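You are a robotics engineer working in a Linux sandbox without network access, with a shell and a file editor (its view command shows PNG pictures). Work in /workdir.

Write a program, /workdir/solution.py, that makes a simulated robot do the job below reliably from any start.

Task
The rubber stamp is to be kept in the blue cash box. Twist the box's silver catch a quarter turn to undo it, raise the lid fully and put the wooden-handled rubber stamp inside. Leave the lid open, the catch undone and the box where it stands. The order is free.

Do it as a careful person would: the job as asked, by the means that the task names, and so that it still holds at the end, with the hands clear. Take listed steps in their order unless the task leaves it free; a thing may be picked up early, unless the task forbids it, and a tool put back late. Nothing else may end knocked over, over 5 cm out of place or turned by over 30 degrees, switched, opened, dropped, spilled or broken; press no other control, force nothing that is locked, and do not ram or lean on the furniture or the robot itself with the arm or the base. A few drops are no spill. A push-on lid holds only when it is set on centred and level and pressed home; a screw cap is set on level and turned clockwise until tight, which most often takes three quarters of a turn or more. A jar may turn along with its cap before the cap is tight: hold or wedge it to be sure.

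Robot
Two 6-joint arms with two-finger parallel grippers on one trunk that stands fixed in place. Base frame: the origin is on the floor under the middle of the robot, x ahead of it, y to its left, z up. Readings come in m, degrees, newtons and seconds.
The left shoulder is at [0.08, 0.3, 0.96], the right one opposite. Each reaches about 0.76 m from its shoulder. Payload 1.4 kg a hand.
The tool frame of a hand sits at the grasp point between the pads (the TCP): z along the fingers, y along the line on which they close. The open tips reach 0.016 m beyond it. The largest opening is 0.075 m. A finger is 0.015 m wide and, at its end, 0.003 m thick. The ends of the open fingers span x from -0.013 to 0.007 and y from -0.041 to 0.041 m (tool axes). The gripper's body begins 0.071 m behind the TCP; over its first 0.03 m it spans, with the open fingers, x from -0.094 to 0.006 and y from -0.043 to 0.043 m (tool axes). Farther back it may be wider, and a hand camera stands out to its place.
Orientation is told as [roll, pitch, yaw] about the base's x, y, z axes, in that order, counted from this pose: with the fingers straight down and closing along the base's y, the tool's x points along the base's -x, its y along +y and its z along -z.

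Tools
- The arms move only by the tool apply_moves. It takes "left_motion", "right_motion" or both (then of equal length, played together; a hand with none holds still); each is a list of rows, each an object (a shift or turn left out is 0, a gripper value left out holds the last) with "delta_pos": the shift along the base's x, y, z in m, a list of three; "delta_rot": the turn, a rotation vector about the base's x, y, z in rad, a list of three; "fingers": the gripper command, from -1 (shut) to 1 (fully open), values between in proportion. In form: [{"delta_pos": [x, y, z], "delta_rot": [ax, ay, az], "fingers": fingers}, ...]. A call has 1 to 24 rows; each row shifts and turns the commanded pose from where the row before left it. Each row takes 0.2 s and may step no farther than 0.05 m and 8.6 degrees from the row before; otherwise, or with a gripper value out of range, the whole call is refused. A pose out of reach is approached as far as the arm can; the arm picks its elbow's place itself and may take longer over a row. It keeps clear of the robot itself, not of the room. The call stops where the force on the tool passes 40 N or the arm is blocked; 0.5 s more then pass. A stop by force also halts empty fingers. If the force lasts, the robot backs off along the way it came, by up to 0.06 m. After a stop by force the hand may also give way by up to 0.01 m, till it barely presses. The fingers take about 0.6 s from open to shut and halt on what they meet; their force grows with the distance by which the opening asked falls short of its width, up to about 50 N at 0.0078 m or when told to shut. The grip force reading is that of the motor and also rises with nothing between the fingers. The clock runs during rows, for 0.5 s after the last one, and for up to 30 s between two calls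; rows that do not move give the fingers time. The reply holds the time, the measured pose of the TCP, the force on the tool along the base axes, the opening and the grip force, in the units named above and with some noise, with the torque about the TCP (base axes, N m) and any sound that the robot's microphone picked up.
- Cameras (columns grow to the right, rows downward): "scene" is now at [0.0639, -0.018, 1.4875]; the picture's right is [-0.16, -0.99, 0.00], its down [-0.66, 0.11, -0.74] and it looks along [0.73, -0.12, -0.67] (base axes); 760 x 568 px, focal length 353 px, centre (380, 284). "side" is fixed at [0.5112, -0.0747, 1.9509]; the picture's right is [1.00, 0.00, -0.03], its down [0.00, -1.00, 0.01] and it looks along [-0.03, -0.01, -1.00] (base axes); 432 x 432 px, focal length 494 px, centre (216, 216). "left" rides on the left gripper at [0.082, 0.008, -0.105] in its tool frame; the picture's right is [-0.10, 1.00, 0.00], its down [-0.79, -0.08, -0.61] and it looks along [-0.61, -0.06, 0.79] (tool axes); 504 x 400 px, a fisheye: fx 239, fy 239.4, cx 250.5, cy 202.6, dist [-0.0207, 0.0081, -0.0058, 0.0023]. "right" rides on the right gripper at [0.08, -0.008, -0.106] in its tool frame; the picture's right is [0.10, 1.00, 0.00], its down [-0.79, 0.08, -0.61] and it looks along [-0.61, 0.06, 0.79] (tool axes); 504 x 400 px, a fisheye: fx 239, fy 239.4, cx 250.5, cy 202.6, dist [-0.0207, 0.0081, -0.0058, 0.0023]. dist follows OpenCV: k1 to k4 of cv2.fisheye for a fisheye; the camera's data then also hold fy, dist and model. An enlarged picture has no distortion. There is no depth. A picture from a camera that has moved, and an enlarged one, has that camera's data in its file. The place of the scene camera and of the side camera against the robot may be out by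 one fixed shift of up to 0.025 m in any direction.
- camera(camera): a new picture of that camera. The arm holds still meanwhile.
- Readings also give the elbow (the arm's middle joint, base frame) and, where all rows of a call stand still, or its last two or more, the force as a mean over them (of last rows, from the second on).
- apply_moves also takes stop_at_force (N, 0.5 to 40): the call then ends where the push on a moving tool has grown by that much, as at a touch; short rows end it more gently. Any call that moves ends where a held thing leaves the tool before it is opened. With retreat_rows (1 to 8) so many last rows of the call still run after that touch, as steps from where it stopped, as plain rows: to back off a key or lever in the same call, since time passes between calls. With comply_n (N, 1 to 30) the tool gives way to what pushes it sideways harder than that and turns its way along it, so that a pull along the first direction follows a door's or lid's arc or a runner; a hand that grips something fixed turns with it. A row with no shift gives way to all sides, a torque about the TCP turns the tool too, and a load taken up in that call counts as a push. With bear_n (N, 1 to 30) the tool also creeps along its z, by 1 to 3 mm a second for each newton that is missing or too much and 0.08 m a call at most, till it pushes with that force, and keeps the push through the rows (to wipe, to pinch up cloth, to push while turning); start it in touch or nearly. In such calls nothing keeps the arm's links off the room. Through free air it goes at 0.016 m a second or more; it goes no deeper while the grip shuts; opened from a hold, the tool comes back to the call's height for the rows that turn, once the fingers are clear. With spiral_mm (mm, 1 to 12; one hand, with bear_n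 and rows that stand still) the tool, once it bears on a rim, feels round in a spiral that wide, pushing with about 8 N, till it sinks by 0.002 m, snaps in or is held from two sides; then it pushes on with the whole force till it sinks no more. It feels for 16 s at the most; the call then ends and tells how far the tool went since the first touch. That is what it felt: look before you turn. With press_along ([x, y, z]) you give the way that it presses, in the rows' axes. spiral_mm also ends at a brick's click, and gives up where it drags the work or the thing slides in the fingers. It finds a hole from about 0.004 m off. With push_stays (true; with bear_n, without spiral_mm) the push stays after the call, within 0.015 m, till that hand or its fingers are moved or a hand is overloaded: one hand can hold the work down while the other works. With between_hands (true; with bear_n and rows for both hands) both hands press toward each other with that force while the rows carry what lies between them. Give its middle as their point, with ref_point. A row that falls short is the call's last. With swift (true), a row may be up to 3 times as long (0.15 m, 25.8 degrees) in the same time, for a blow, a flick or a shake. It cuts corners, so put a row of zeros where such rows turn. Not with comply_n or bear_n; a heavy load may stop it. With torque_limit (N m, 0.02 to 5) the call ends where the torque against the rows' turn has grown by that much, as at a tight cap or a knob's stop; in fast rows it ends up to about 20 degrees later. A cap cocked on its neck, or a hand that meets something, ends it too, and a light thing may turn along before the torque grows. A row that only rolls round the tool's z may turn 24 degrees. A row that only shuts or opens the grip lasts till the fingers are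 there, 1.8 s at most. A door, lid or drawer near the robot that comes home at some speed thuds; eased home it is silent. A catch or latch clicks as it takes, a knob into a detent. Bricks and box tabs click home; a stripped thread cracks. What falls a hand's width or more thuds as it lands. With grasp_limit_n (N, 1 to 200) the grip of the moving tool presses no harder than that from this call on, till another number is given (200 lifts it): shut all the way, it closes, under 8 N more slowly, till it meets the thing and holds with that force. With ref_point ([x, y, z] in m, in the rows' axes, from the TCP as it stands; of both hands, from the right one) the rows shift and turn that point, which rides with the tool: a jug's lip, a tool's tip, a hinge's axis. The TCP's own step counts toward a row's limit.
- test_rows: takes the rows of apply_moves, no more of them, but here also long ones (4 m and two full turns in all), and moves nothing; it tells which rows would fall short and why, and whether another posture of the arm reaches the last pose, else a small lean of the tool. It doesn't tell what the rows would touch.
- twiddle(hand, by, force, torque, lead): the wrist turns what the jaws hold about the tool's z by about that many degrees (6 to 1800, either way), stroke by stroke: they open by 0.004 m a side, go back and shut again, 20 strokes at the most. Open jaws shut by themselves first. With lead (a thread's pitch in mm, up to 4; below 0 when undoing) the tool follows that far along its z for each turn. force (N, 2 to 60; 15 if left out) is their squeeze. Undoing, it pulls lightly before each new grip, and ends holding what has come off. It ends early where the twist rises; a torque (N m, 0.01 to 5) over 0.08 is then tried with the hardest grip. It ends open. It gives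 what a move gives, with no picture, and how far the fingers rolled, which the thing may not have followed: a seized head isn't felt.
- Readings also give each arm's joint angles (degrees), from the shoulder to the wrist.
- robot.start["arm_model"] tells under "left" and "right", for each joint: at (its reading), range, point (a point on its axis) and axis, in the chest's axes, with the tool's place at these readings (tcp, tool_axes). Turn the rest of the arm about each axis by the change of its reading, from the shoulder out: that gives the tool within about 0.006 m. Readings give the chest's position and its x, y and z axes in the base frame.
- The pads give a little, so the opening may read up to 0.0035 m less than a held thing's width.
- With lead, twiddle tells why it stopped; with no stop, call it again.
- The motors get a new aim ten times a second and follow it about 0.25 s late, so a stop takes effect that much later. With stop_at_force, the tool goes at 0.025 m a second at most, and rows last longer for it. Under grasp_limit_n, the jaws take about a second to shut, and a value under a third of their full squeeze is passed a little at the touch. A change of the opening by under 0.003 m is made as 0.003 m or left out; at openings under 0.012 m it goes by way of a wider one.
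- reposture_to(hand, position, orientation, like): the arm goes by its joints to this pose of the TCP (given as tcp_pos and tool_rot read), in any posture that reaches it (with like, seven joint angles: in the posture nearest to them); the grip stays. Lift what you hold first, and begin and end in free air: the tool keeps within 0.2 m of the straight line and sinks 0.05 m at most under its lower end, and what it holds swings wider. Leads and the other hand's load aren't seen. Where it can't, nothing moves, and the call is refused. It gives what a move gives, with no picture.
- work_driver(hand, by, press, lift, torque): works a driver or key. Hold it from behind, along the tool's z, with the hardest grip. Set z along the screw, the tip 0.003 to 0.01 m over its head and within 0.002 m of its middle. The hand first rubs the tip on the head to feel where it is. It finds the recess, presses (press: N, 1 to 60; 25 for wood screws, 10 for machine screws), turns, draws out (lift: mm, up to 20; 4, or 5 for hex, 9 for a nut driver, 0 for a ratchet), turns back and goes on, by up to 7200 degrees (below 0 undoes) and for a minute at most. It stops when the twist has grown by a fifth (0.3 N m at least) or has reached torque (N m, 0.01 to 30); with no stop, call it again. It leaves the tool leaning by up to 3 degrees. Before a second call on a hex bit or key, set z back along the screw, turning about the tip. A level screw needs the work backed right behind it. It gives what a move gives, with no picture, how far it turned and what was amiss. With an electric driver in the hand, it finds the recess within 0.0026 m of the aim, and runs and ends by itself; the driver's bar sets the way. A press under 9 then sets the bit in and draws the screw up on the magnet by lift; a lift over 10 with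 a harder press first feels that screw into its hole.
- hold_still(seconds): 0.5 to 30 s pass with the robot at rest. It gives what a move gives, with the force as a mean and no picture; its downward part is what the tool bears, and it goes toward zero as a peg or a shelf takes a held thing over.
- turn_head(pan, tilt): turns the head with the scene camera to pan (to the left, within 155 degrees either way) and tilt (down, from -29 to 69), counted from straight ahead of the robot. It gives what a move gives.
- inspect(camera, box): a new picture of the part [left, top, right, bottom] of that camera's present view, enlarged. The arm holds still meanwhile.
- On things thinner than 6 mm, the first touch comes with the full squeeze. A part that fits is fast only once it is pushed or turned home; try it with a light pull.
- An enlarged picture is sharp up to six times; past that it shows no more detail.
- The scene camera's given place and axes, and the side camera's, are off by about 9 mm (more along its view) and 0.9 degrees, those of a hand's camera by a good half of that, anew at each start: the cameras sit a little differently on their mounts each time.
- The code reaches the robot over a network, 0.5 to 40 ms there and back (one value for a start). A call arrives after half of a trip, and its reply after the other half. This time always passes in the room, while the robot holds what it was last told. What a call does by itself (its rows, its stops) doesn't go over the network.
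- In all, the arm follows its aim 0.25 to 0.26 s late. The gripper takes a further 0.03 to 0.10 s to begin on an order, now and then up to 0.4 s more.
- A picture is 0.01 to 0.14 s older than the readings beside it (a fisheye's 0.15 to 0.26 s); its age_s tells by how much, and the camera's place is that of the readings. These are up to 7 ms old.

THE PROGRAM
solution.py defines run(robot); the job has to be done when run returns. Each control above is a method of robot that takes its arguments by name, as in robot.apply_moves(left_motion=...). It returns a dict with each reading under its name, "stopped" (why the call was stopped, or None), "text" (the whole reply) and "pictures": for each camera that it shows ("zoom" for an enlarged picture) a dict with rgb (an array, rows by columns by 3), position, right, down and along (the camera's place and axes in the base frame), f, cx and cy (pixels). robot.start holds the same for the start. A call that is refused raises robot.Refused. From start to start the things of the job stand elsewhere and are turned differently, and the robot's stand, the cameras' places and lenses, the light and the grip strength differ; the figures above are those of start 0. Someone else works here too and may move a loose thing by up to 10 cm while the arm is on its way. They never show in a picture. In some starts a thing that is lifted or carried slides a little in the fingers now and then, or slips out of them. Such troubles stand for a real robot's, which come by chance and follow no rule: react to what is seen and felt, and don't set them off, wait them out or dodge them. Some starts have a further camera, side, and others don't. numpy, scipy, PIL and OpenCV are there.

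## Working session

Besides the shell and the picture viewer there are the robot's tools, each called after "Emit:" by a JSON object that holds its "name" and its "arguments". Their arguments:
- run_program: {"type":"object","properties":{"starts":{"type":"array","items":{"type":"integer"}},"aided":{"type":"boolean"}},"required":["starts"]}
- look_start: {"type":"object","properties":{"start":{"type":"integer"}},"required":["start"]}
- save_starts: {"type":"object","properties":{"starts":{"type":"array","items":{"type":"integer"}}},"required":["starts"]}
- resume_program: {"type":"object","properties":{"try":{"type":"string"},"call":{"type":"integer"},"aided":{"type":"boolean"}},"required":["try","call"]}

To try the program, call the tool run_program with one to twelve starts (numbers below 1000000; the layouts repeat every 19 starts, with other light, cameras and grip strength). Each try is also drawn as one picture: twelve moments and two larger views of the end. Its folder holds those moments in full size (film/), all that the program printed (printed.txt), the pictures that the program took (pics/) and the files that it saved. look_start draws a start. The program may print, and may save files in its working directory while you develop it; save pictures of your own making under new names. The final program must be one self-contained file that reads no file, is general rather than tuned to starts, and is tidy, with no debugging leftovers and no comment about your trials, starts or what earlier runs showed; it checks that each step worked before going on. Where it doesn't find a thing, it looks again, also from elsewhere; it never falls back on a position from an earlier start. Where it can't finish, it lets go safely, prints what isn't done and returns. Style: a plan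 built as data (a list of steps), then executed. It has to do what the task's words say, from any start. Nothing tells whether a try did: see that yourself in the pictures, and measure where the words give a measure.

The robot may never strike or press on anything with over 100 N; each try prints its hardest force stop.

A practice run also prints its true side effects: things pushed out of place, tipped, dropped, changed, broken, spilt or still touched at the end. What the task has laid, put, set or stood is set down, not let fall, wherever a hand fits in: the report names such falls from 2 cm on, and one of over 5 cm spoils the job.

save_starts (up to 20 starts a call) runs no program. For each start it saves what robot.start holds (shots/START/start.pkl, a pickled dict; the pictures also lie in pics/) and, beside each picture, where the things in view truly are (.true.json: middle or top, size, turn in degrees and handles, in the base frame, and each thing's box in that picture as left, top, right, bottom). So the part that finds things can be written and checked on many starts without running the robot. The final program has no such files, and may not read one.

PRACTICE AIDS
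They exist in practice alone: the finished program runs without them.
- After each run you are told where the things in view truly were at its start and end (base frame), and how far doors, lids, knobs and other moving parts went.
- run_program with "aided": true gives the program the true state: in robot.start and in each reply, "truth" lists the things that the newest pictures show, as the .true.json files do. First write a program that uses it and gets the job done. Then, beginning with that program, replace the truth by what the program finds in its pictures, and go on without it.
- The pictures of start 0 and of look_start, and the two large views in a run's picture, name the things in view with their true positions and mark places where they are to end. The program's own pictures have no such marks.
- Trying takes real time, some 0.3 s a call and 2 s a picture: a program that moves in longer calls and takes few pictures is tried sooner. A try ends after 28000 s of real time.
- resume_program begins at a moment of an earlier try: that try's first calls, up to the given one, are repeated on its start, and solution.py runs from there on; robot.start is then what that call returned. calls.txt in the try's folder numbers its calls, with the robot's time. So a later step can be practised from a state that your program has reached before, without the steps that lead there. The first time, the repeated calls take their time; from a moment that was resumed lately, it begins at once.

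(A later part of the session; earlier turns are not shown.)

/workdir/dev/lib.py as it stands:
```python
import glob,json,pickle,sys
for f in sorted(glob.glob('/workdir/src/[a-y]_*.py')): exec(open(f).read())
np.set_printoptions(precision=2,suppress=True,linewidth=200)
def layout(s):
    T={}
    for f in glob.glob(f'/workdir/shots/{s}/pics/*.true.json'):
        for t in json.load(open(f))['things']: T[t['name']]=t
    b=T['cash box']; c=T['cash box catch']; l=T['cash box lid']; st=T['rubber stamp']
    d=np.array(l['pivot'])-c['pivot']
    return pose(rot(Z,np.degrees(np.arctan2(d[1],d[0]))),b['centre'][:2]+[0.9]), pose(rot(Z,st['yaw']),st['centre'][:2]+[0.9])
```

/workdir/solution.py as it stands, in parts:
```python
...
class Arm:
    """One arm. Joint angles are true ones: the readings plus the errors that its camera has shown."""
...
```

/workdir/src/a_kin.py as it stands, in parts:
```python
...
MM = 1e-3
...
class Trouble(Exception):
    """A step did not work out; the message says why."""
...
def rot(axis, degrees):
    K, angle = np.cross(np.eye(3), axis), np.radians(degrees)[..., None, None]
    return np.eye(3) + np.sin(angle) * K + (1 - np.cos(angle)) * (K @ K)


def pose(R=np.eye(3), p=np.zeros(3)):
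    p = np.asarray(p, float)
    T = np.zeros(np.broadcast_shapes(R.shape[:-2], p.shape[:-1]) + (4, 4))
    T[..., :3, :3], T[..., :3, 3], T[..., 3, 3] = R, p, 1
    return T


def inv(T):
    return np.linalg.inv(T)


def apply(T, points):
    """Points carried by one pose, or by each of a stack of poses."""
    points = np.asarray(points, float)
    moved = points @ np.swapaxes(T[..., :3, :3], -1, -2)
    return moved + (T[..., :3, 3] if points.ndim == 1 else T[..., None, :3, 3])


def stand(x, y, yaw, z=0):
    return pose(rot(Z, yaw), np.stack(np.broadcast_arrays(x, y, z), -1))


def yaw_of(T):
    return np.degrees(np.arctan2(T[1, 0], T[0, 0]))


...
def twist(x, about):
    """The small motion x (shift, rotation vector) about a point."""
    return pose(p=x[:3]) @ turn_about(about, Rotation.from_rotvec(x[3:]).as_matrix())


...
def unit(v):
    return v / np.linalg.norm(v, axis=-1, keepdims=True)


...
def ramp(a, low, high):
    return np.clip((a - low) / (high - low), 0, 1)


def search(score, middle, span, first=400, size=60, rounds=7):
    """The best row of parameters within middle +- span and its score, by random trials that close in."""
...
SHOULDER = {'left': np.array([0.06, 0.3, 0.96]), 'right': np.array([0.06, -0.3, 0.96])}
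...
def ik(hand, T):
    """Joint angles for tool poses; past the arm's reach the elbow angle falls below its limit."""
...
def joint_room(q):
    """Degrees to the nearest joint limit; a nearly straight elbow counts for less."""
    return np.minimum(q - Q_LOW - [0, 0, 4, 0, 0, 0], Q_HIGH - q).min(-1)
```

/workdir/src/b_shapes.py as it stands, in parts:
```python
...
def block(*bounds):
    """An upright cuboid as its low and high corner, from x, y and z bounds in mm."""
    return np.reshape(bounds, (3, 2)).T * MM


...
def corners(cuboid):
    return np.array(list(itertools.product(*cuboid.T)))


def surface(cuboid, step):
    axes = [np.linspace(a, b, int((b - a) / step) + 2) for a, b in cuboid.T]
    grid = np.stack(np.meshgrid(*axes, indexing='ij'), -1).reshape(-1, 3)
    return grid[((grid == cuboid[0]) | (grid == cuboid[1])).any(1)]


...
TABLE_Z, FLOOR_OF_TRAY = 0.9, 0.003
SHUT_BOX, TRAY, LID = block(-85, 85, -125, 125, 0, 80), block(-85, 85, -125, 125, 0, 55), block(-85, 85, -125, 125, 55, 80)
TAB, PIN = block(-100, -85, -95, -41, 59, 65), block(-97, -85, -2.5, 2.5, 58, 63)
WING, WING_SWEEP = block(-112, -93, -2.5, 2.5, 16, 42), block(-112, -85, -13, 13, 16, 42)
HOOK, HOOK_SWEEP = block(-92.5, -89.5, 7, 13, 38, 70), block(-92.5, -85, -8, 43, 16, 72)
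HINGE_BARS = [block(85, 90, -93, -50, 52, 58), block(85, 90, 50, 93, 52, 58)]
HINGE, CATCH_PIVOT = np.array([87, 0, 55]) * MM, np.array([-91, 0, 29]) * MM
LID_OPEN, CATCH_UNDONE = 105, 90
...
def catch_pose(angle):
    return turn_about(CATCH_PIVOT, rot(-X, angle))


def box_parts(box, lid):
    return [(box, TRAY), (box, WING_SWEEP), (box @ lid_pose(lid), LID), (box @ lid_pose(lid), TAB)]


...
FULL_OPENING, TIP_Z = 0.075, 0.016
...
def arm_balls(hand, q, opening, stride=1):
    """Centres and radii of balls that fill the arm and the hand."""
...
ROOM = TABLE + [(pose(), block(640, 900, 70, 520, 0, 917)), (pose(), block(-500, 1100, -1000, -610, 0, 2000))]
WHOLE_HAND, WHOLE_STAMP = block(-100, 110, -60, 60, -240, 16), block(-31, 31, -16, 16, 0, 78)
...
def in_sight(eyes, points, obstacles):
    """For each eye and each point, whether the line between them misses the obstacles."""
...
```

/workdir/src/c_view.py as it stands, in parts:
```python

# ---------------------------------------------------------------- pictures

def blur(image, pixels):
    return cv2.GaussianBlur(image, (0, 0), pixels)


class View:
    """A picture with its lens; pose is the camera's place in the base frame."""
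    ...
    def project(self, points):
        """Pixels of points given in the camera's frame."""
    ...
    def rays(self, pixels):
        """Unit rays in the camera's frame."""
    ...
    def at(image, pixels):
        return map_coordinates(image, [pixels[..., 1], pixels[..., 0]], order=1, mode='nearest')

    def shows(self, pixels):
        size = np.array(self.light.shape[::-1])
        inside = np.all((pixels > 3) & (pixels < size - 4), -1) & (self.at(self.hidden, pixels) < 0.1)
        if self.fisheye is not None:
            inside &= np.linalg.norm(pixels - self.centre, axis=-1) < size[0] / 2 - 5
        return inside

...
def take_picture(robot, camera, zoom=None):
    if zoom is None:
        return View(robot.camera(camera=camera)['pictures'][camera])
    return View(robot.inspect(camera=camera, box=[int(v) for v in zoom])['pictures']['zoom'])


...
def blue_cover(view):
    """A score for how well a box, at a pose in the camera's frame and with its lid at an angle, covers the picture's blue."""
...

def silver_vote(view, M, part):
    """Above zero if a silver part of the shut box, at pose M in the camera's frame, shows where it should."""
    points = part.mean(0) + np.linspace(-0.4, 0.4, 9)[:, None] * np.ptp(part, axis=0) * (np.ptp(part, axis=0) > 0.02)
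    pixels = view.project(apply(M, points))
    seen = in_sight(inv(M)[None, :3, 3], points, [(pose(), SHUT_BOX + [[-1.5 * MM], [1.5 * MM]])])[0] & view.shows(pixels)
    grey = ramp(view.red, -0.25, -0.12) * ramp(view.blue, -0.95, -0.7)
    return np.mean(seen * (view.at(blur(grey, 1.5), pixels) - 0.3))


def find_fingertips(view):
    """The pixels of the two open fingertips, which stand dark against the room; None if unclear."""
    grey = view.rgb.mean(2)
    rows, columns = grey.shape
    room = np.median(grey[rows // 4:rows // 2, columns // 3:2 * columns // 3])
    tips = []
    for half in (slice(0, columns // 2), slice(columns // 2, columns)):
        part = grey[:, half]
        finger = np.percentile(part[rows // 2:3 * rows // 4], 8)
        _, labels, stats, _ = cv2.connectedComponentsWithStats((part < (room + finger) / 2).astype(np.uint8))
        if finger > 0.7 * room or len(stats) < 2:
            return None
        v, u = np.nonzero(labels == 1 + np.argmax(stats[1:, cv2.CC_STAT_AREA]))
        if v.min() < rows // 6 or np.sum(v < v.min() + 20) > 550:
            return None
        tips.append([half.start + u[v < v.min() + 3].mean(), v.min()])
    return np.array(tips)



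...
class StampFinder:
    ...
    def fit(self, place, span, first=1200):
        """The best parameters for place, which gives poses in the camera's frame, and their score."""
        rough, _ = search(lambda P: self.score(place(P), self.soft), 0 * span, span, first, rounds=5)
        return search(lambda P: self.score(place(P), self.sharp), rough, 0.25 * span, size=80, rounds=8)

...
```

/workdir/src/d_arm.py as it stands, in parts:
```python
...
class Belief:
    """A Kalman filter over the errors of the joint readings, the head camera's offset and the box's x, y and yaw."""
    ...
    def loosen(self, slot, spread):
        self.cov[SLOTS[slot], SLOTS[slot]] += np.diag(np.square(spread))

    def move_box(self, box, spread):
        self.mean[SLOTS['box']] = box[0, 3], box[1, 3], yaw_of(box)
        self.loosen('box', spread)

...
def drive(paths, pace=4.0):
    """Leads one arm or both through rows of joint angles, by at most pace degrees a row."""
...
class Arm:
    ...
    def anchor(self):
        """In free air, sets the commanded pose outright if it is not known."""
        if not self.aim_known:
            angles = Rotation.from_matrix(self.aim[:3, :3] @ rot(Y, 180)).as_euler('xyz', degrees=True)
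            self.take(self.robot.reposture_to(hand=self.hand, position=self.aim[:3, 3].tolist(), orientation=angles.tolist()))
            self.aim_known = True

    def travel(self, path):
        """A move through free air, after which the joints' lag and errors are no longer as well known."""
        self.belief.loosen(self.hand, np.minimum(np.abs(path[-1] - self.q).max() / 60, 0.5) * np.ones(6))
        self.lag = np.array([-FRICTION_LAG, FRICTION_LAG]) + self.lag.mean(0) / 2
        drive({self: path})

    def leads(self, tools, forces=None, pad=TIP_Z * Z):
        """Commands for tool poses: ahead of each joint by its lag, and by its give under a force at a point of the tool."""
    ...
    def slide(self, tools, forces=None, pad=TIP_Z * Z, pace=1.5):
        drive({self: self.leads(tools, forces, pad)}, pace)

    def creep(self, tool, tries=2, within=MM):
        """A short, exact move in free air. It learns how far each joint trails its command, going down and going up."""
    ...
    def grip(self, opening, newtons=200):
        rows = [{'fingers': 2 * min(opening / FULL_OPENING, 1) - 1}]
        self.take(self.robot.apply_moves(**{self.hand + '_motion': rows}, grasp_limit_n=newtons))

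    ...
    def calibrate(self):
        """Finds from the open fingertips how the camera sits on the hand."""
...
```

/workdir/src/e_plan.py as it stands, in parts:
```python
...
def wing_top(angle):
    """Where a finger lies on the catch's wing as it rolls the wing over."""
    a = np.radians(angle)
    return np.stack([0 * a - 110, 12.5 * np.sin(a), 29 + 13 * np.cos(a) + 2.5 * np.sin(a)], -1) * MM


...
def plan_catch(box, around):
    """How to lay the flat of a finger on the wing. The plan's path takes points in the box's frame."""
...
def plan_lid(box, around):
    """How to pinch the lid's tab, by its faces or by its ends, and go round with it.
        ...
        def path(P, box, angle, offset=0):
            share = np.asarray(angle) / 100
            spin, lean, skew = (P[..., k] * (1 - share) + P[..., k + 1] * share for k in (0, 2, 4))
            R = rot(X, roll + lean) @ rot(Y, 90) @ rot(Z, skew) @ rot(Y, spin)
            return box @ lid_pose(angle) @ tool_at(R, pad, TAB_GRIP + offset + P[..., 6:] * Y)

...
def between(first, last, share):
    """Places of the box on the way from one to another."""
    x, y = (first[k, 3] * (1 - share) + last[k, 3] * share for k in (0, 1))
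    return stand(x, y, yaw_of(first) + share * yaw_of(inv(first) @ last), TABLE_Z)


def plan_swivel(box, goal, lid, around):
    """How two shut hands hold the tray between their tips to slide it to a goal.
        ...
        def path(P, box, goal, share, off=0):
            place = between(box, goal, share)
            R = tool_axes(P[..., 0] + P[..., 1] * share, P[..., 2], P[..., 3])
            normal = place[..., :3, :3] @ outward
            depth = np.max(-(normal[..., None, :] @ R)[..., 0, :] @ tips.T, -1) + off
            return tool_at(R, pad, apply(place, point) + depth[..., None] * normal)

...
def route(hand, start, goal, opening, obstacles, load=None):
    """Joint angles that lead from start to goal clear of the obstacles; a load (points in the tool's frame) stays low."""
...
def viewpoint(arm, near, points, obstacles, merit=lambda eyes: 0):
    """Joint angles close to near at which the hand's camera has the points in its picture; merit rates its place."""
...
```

View /workdir/view/a.png

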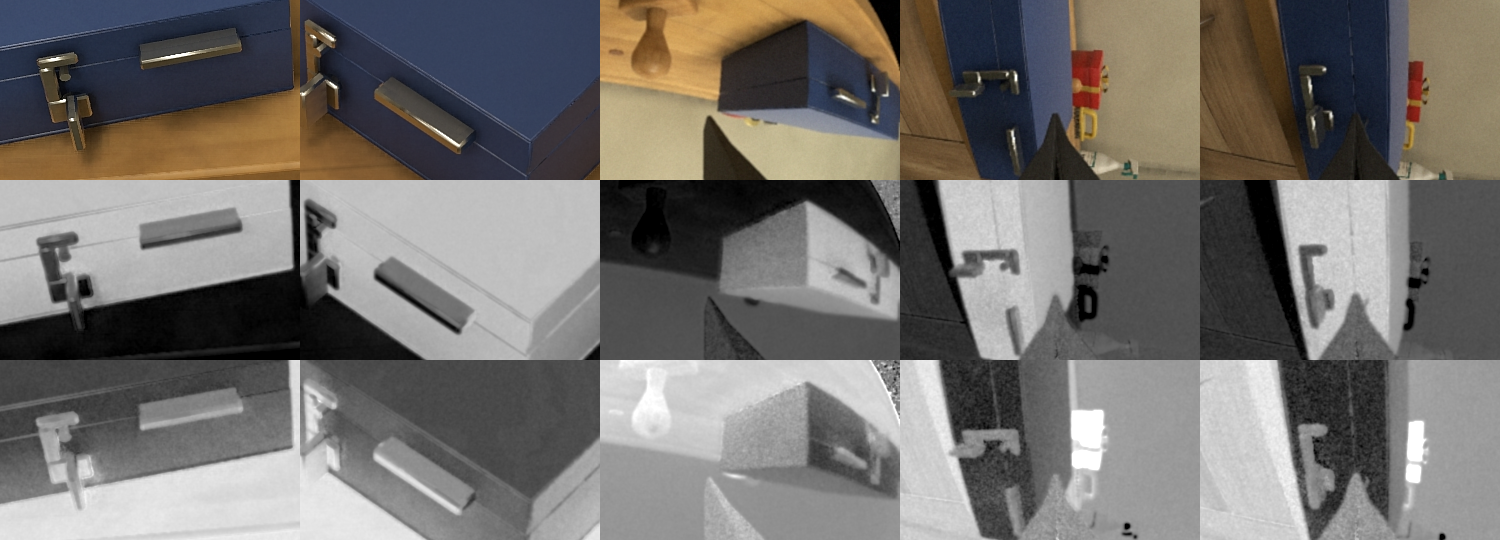

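```bash
cd /workdir/src; python3 - <<'E'
p='c_view.py';s=open(p).read()
a=s.index("def silver_vote");b=s.index("def find_fingertips")
s=s[:a]+'''def spine(part):
    """Points along the middle of a long cuboid."""
    size = np.ptp(part, axis=0)
    return part.mean(0) + np.linspace(-0.4, 0.4, 9)[:, None] * size * (size == size.max())


def silver_votes(view, M):
    """How well the silver parts of the shut box, at pose M in the camera's frame, show where they should."""
    points, eye = np.vstack([spine(part) for part in (TAB, WING, HOOK, *HINGE_BARS)]), inv(M)[None, :3, 3]
    pixels = view.project(apply(M, points))
    seen = in_sight(eye, points, [(pose(), SHUT_BOX + [[-1.5 * MM], [1.5 * MM]])])[0] & view.shows(pixels)
    on_box = ~in_sight(eye, 2 * points - eye, [(pose(), SHUT_BOX)])[0]
    blue = view.at(view.blue, pixels)
    return np.sum(seen * (ramp(-blue, -0.25, 0) * np.maximum(ramp(blue, -0.95, -0.7), on_box) - 0.3))


def catch_angle(view, M):
    """How far the catch of the box at pose M in the camera's frame is turned, by where its hook lies; None if unclear."""
    angles = np.arange(-5, 100, 2.5)
    pixels = view.project(apply(M @ catch_pose(angles), spine(HOOK)))
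    blue = gaussian_filter1d(view.at(view.blue, pixels).mean(1), 1, mode='nearest')
    if view.shows(pixels).mean() < 0.9 or blue.min() > np.percentile(blue, 75) - 0.3:
        return None
    return angles[np.argmin(blue)]


def bare_table(view, camera):
    """Points of the table top, 1 cm apart, and for each its distance from anything that is not plain bare wood."""
    x, y = np.meshgrid(np.arange(0.36, 0.9, 0.002), np.arange(-0.55, 0.5, 0.002), indexing='ij')
    points = np.stack([x, y, 0 * x + TABLE_Z], -1)
    pixels = view.project(apply(inv(camera), points))
    red, blue, light = (blur(view.at(image, pixels), 1) for image in (view.red, view.blue, view.light))
    wood = view.shows(pixels) & (red > 0.15) & (blue < -0.8)
    bare = wood & (np.abs(red - np.median(red[wood])) < 0.12) & (np.abs(blue - np.median(blue[wood])) < 0.45)
    _, labels, stats, _ = cv2.connectedComponentsWithStats((bare & (light - blur(light, 6) > -0.06)).astype(np.uint8), None, None, None, 4)
    top = np.isin(labels, [k for k in range(1, len(stats)) if stats[k, cv2.CC_STAT_HEIGHT] > 70])
    free = 0.002 * cv2.distanceTransform(np.pad(top, 1).astype(np.uint8), cv2.DIST_L2, 3)[1:-1, 1:-1]
    return points[::5, ::5].reshape(-1, 3), free[::5, ::5].ravel()


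'''+s[b:]
open(p,'w').write(s)
E
cd ../dev; sed -i 's/return ok,\[\[silver_vote.*/return ok,[[silver_votes(view,M@stand(0,0,a))] for a in (0,180)]/' c4.py; OMP_NUM_THREADS=1 timeout 500 python3 c4.py 2>&1 | sed 's/  */ /g' | awk '{printf "%s:%s ", $1, $(NF-1)}'
cat > ../src/f_job.py <<'E'


# ---------------------------------------------------------------- the job

READY = np.array([0, 0, 85, 35, 0, 0.])
PARKED = {'left': np.array([12, -22, 102, 45, 0, 0.]), 'right': np.array([-12, -22, 102, 45, 0, 0.])}
WORKTOP, AROUND_BOX = corners(block(420, 900, -480, 400, 900, 960)), corners(block(-125, 125, -135, 135, 0, 80))
SWIVELS = (0, 15, -15, 20, -20, 25, -25, 30, -30, 40, -40, 50, -50, 60, -60)


class Job:
    """The robot and what it knows of the box and the stamp."""

    def __init__(self, robot):
        self.robot, self.belief = robot, Belief()
        self.arms = {hand: Arm(robot, hand, self.belief) for hand in SHOULDER}
        self.head = View(robot.start['pictures']['scene'])
        self.hands_up = self.box_found = self.box_touched = False
        self.catch, self.lid = None, 0
        self.stamp = self.stamp_height = self.first_place = None

    @property
    def box(self):
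        return self.belief.box()

    @property
    def home(self):
        """Where the box is to stay."""
        return self.box if self.first_place is None else self.first_place

    # ------------------------------------------------------------ getting about

    def around(self, stamp=True):
        return ROOM + ([(self.stamp, WHOLE_STAMP)] if stamp and self.stamp is not None else [])

    def obstacles(self, arm, stamp=True):
        other = [(other.tool, WHOLE_HAND) for other in self.arms.values() if other is not arm]
        return self.around(stamp) + other + (box_parts(self.box, self.lid) if self.box_found else [])

    def go(self, arm, goal):
        arm.travel(route(arm.hand, arm.q, goal, arm.opening, self.obstacles(arm)))

    def park(self, *hands):
        for hand in hands or SHOULDER:
            arm = self.arms[hand]
            if np.abs(arm.q - PARKED[hand]).max() > 8:
                self.go(arm, PARKED[hand])
            arm.anchor()

    def take_arm(self, hand):
        self.park(*(other for other in SHOULDER if other != hand))
        return self.arms[hand]

    def raise_hands(self):
        arms = self.arms.values()
        if not self.hands_up:
            drive({arm: [ik(arm.hand, pose(p=0.11 * Z) @ arm.tool)] for arm in arms})
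            self.hands_up = True
        for change in ([0, 0, 0, 0, 0, 0], [0, -10, 10, -10, 15, 0], [0, -10, 10, 0, -15, 25]):
            for arm in arms:
                if not arm.calibrated:
                    arm.grip(FULL_OPENING)
                    drive({arm: [READY + change]})
                    arm.calibrate()
        drive({arm: [PARKED[arm.hand]] for arm in arms})
        self.park()
        self.turn_head(-3, 43)

    def hands_ready(self):
        return all(arm.calibrated for arm in self.arms.values())

    def turn_head(self, pan, tilt):
        self.robot.turn_head(pan=pan, tilt=tilt)
        self.head = take_picture(self.robot, 'scene')
        self.belief.loosen('head', HEAD_ERROR / 4)

    def head_camera(self, mean=None):
        offset = (self.belief.mean if mean is None else mean)[SLOTS['head']]
        return twist(offset, self.head.pose[:3, 3]) @ self.head.pose

    def head_view(self, points):
        """An enlarged picture of the points from the head, with the arms marked as hiding what is behind them."""
        to_camera = inv(self.head_camera())
        pixels, size = self.head.project(apply(to_camera, points)), np.array(self.head.light.shape[::-1])
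        middle, half = (pixels.min(0) + pixels.max(0)) / 2, np.minimum(np.max(np.ptp(pixels, axis=0) / size) * 0.55 + 0.01, 0.5) * size
        middle = np.clip(middle, half, size - half)
        view = take_picture(self.robot, 'scene', np.r_[middle - half, middle + half])
        for arm in self.arms.values():
            centres, radii = arm_balls(arm.hand, arm.q, arm.opening)
            centres = apply(to_camera, centres)
            for pixel, radius in zip(view.project(centres), (radii + 0.015) * view.focal[0] / np.maximum(centres[:, 2], 0.1)):
                cv2.circle(view.hidden, np.clip(pixel, -4000, 4000).astype(int), int(radius), 1, -1)
        return view

    def head_turns(self):
        """Lets the caller look, and look again with the head turned to either side."""
        self.park()
        yield
        for pan, tilt in ((-25, 45), (20, 45), (-3, 43)):
            self.turn_head(pan, tilt)
            yield

    # ------------------------------------------------------------ seeing the box

    def find_box(self):
        for _ in self.head_turns():
            if self.spot_box():
                return
        raise Trouble('the blue cash box is not to be seen')

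    def spot_box(self):
        """Finds the box, its front and the angle of its lid from the head."""
        view, camera = self.head_view(WORKTOP + [0, 0, 0.18 * (self.catch is not None)] * (WORKTOP > 0.95)), self.head_camera()
        cover, before, to_camera = blue_cover(view), self.box, inv(camera)

        def score(P):
            return np.array([cover(to_camera @ stand(x, y, yaw, TABLE_Z), lid) for x, y, yaw, lid in P])

        if self.box_found:
            lids = (0,) if self.catch is None else (0, LID_OPEN)
            fits = [search(score, [*before[:2, 3], yaw_of(before), lid], [0.12, 0.12, 60, 0], 400, 40, 8) for lid in lids]
            P = max(fits, key=lambda fit: fit[1])[0]
        else:
            blue = blur(ramp(view.blue, -0.25, 0.15) * (1 - view.hidden), 0.05 * view.focal[0])
            ray = camera[:3, :3] @ view.rays(np.unravel_index(np.argmax(blue), blue.shape)[::-1])
            middle = camera[:3, 3] + ray * (TABLE_Z + 0.06 - camera[2, 3]) / ray[2]
            P = search(score, [*middle[:2], 0, 0], [0.08, 0.08, 100, 0], 250, 40, 6)[0]
        self.belief.move_box(stand(*P[:3], TABLE_Z), [0.015, 0.015, 3])
        if not all(self.belief.see_box(view, self.head_camera, P[3]) for _ in range(2)):
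            self.belief.move_box(before, np.zeros(3))
            return False
        if not self.box_found:
            view, M = self.head_view(apply(self.box, AROUND_BOX)), inv(self.head_camera()) @ self.box
            votes = [silver_votes(view, M @ stand(0, 0, turn)) for turn in (0, 180)]
            if abs(votes[0] - votes[1]) < 2:
                return False
            self.belief.move_box(self.box @ stand(0, 0, 180 * np.argmax(votes)), np.zeros(3))
        elif self.first_place is not None and not self.box_touched and np.linalg.norm((self.box - before)[:3, 3]) > 0.025:
            self.first_place = self.box @ inv(before) @ self.first_place
        self.box_found, self.box_touched, self.lid = True, False, P[3]
        return True

    def see_box(self, arm, view=None):
        self.belief.loosen(arm.hand, np.full(6, 0.1))
        self.belief.loosen('box', [0.5 * MM, 0.5 * MM, 0.1])
        view = view or arm.view()
        return self.belief.see_box(view, arm.camera, self.lid) and self.belief.see_box(view, arm.camera, self.lid)

    def survey_box(self, arm, near, **options):
        """Fixes the hand's place against the box from a viewpoint close to the joint angles near."""
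        points = options.pop('points', apply(self.box, surface(SHUT_BOX, 0.09)))
        self.go(arm, viewpoint(arm, near, points, self.obstacles(arm), **options))
        view = arm.view()
        if not self.see_box(arm, view):
            raise Trouble('the box is not where it was seen')
        return view

    def touch_box(self, spread):
        self.first_place, self.box_touched = self.home, True
        self.belief.loosen('box', spread)

    # ------------------------------------------------------------ making room

    def nearest_place(self, *planners, start, stamp=True):
        """The place of the box, turned as little as possible from start, at which all these planners succeed."""
        tried = []
        for turn in SWIVELS:
            place, score = start @ stand(0, 0, turn), np.inf
            for planner in planners:
                if score > -5:
                    score = min(score, planner(place, self.around(stamp)).score)
            if score > (FEASIBLE if turn == 0 else COMFORTABLE):
                return place
            tried.append((score - abs(turn) / 20, place))
        score, place = max(tried, key=lambda scored: scored[0])
        if score < -2:
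            raise Trouble('it is out of reach, however the box is turned')
        return place

    def box_is_at(self, place, within=0.008):
        return np.linalg.norm(apply(self.box, corners(TRAY)) - apply(place, corners(TRAY)), axis=1).max() < within

    def swivel(self, goal):
        """Slides the box to a goal between the tips of both hands."""
        score, plans = plan_swivel(self.box, goal, self.lid, self.around())
        if score < -3:
            raise Trouble('the hands cannot get at both sides of the box')
        pairs, before = [(self.arms[plan.hand], plan) for plan in plans], self.box
        for arm, plan in pairs:
            arm.grip(0)
            self.survey_box(arm, ik(arm.hand, plan.path(self.box, goal, 0, 0.03)))
            self.go(arm, ik(arm.hand, plan.path(self.box, goal, 0, 0.03)))
            self.see_box(arm)
        box = self.box
        if np.linalg.norm((box - before)[:3, 3]) > 0.03:
            raise Trouble('the box is not where it was seen')
        goal = goal if self.first_place is not None else box @ inv(before) @ goal

        def squeeze(shares, newtons, off=0):
            paths = {}
            for arm, plan in pairs:
                normals = between(box, goal, shares)[:, :3, :3] @ plan.pad
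                paths[arm] = arm.leads(plan.path(box, goal, shares, off), -newtons * normals)
            drive(paths, 1.5)

        for arm, plan in pairs:
            arm.creep(plan.path(box, goal, 0, 0.006), 3, 2 * MM)
        self.touch_box([0.005, 0.005, 2])
        try:
            squeeze(np.zeros(1), 1)
            squeeze(np.zeros(1), 8)
            self.belief.move_box(goal, np.zeros(3))
            squeeze(np.linspace(0, 1, 12), 8)
            squeeze(np.ones(1), 0)
        finally:
            squeeze(np.ones(1), 0, 0.03)
        self.find_box()

    def shift_box(self, goal, within):
        for _ in range(3):
            if self.box_is_at(goal, within):
                return
            self.swivel(goal)

    def put_box_back(self):
        self.swivel(self.home)

    def box_is_back(self):
        return self.box_is_at(self.home, 0.012)

    # ------------------------------------------------------------ the catch

    def catch_place(self, stamp=True):
        """Where the box has to stand for the catch; if it must be turned for the lid too, the one turn serves both."""
        if plan_lid(self.home, self.around(stamp)).score > FEASIBLE:
            return self.nearest_place(plan_catch, start=self.home, stamp=stamp)
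        return self.nearest_place(plan_lid, plan_catch, start=self.home, stamp=stamp)

    def see_catch(self, arm, near):
        box = self.box

        def facing(eyes):
            local = apply(inv(box), eyes) - CATCH_PIVOT
            return ramp(-unit(local)[:, 0], 0, 0.45) - 3 * np.abs(np.linalg.norm(local, axis=1) - 0.22)

        points = np.vstack([surface(SHUT_BOX, 0.13), surface(HOOK_SWEEP, 0.03)])
        view = self.survey_box(arm, near, points=apply(box, points), merit=facing)
        angle = catch_angle(view, inv(arm.camera(self.belief.mean)) @ self.box)
        if angle is None:
            raise Trouble('the catch is not to be seen')
        self.catch = angle

    def undo_catch(self):
        """Lays a finger on the catch's wing and rolls it over, so that nothing pushes the box sideways."""
        if plan_catch(self.box, self.around()).score < FEASIBLE:
            self.shift_box(self.catch_place(), 0.025)
        plan = plan_catch(self.box, self.around())
        if plan.score < 0:
            raise Trouble('the catch is out of reach')
        arm = self.take_arm(plan.hand)
        arm.grip(plan.opening)
        near = ik(arm.hand, plan.path(self.box, wing_top(0) + OVER_THE_WING))
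        self.see_catch(arm, near)
        if self.catch_is_undone():
            return
        first = np.clip(self.catch, 0, 60)
        self.go(arm, ik(arm.hand, plan.path(self.box, wing_top(first) + 2 * OVER_THE_WING)))
        self.see_box(arm)
        try:
            arm.slide([plan.path(self.box, wing_top(first) + OVER_THE_WING)])
            arm.creep(plan.path(self.box, wing_top(first) + 0.01 * Z), 3)
            self.see_box(arm)
            arm.creep(plan.path(self.box, wing_top(first) + 0.005 * Z), 3)
            arm.creep(plan.path(self.box, wing_top(first) + 0.001 * Z), 1)
            self.touch_box([0.002, 0.002, 0.7])
            for newtons in (4, 10):
                arm.slide([plan.path(self.box, wing_top(first))], [-newtons * Z], plan.pad)
            for angle in np.linspace(first, CATCH_UNDONE, 4):
                force = self.box[:3, :3] @ (4 * rot(-X, angle) @ Y - 9 * Z)
                arm.slide([plan.path(self.box, wing_top(angle))], [force], plan.pad)
        finally:
            arm.slide([plan.path(self.box, wing_top(CATCH_UNDONE) + way) for way in (0, 0.012 * Z, 2 * OVER_THE_WING)])
        self.see_catch(arm, near)

    def catch_is_undone(self):
        return self.catch is not None and self.catch > CATCH_UNDONE - 8

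    # ------------------------------------------------------------ the lid

    def raise_lid(self):
        """Pinches the tab and leads the lid round to its stop."""
        if not self.box_is_back() and plan_lid(self.home, self.around()).score > COMFORTABLE:
            self.shift_box(self.home, 0.012)
        if plan_lid(self.box, self.around()).score < FEASIBLE:
            self.shift_box(self.nearest_place(plan_lid, start=self.box), 0.025)
        plan = plan_lid(self.box, self.around())
        if plan.score < 0:
            raise Trouble('the lid is out of reach')
        arm = self.take_arm(plan.hand)
        arm.grip(plan.opening)
        self.survey_box(arm, ik(arm.hand, plan.path(self.box, 0, OFF_THE_TAB)))
        self.go(arm, ik(arm.hand, plan.path(self.box, 0, 1.4 * OFF_THE_TAB)))
        self.see_box(arm)
        try:
            arm.creep(plan.path(self.box, 0, 0.7 * OFF_THE_TAB), 3)
            self.see_box(arm)
            for share in (0.3, 0):
                arm.creep(plan.path(self.box, 0, share * OFF_THE_TAB), 3)
            self.touch_box([0.004, 0.004, 1.5])
            arm.grip(0, 14)
            self.follow_lid(arm, plan)
        finally:
            arm.grip(plan.opening)
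            arm.slide([plan.path(self.box, self.lid, share * OFF_THE_TAB) for share in (0.7, 1.4)])
            self.lid = LID_OPEN if self.lid > 80 else 0
        self.find_box()

    def follow_lid(self, arm, plan):
        box, thickness = self.box, plan.opening - 0.021
        angles = np.arange(0, LID_OPEN - 1, 4.)
        angles = angles[np.cumprod(joint_room(ik(arm.hand, plan.path(box, angles))) > 0) > 0]
        for stretch in np.array_split(angles, 4):
            if abs(arm.opening - thickness) > 0.0045:
                raise Trouble('the tab is not between the fingers')
            lifts = box[:3, :3] @ rot(Y, stretch) @ Z * (2.5 * np.cos(np.radians(stretch + 12)))[:, None]
            arm.slide(plan.path(box, stretch), lifts, plan.pad)
            self.lid = stretch[-1]

    def lid_is_up(self):
        return self.lid == LID_OPEN
E
```

```text
0:10.10 1:-1.39 2:8.84 3:13.36 4:3.66 5:15.30 6:13.62 7:13.65 8:8.23 9:9.42 10:3.70 11:9.65 12:9.98 13:17.40 14:7.77 15:15.50 16:2.70 17:15.30 18:9.50 25:14.61 22:15.15 
```

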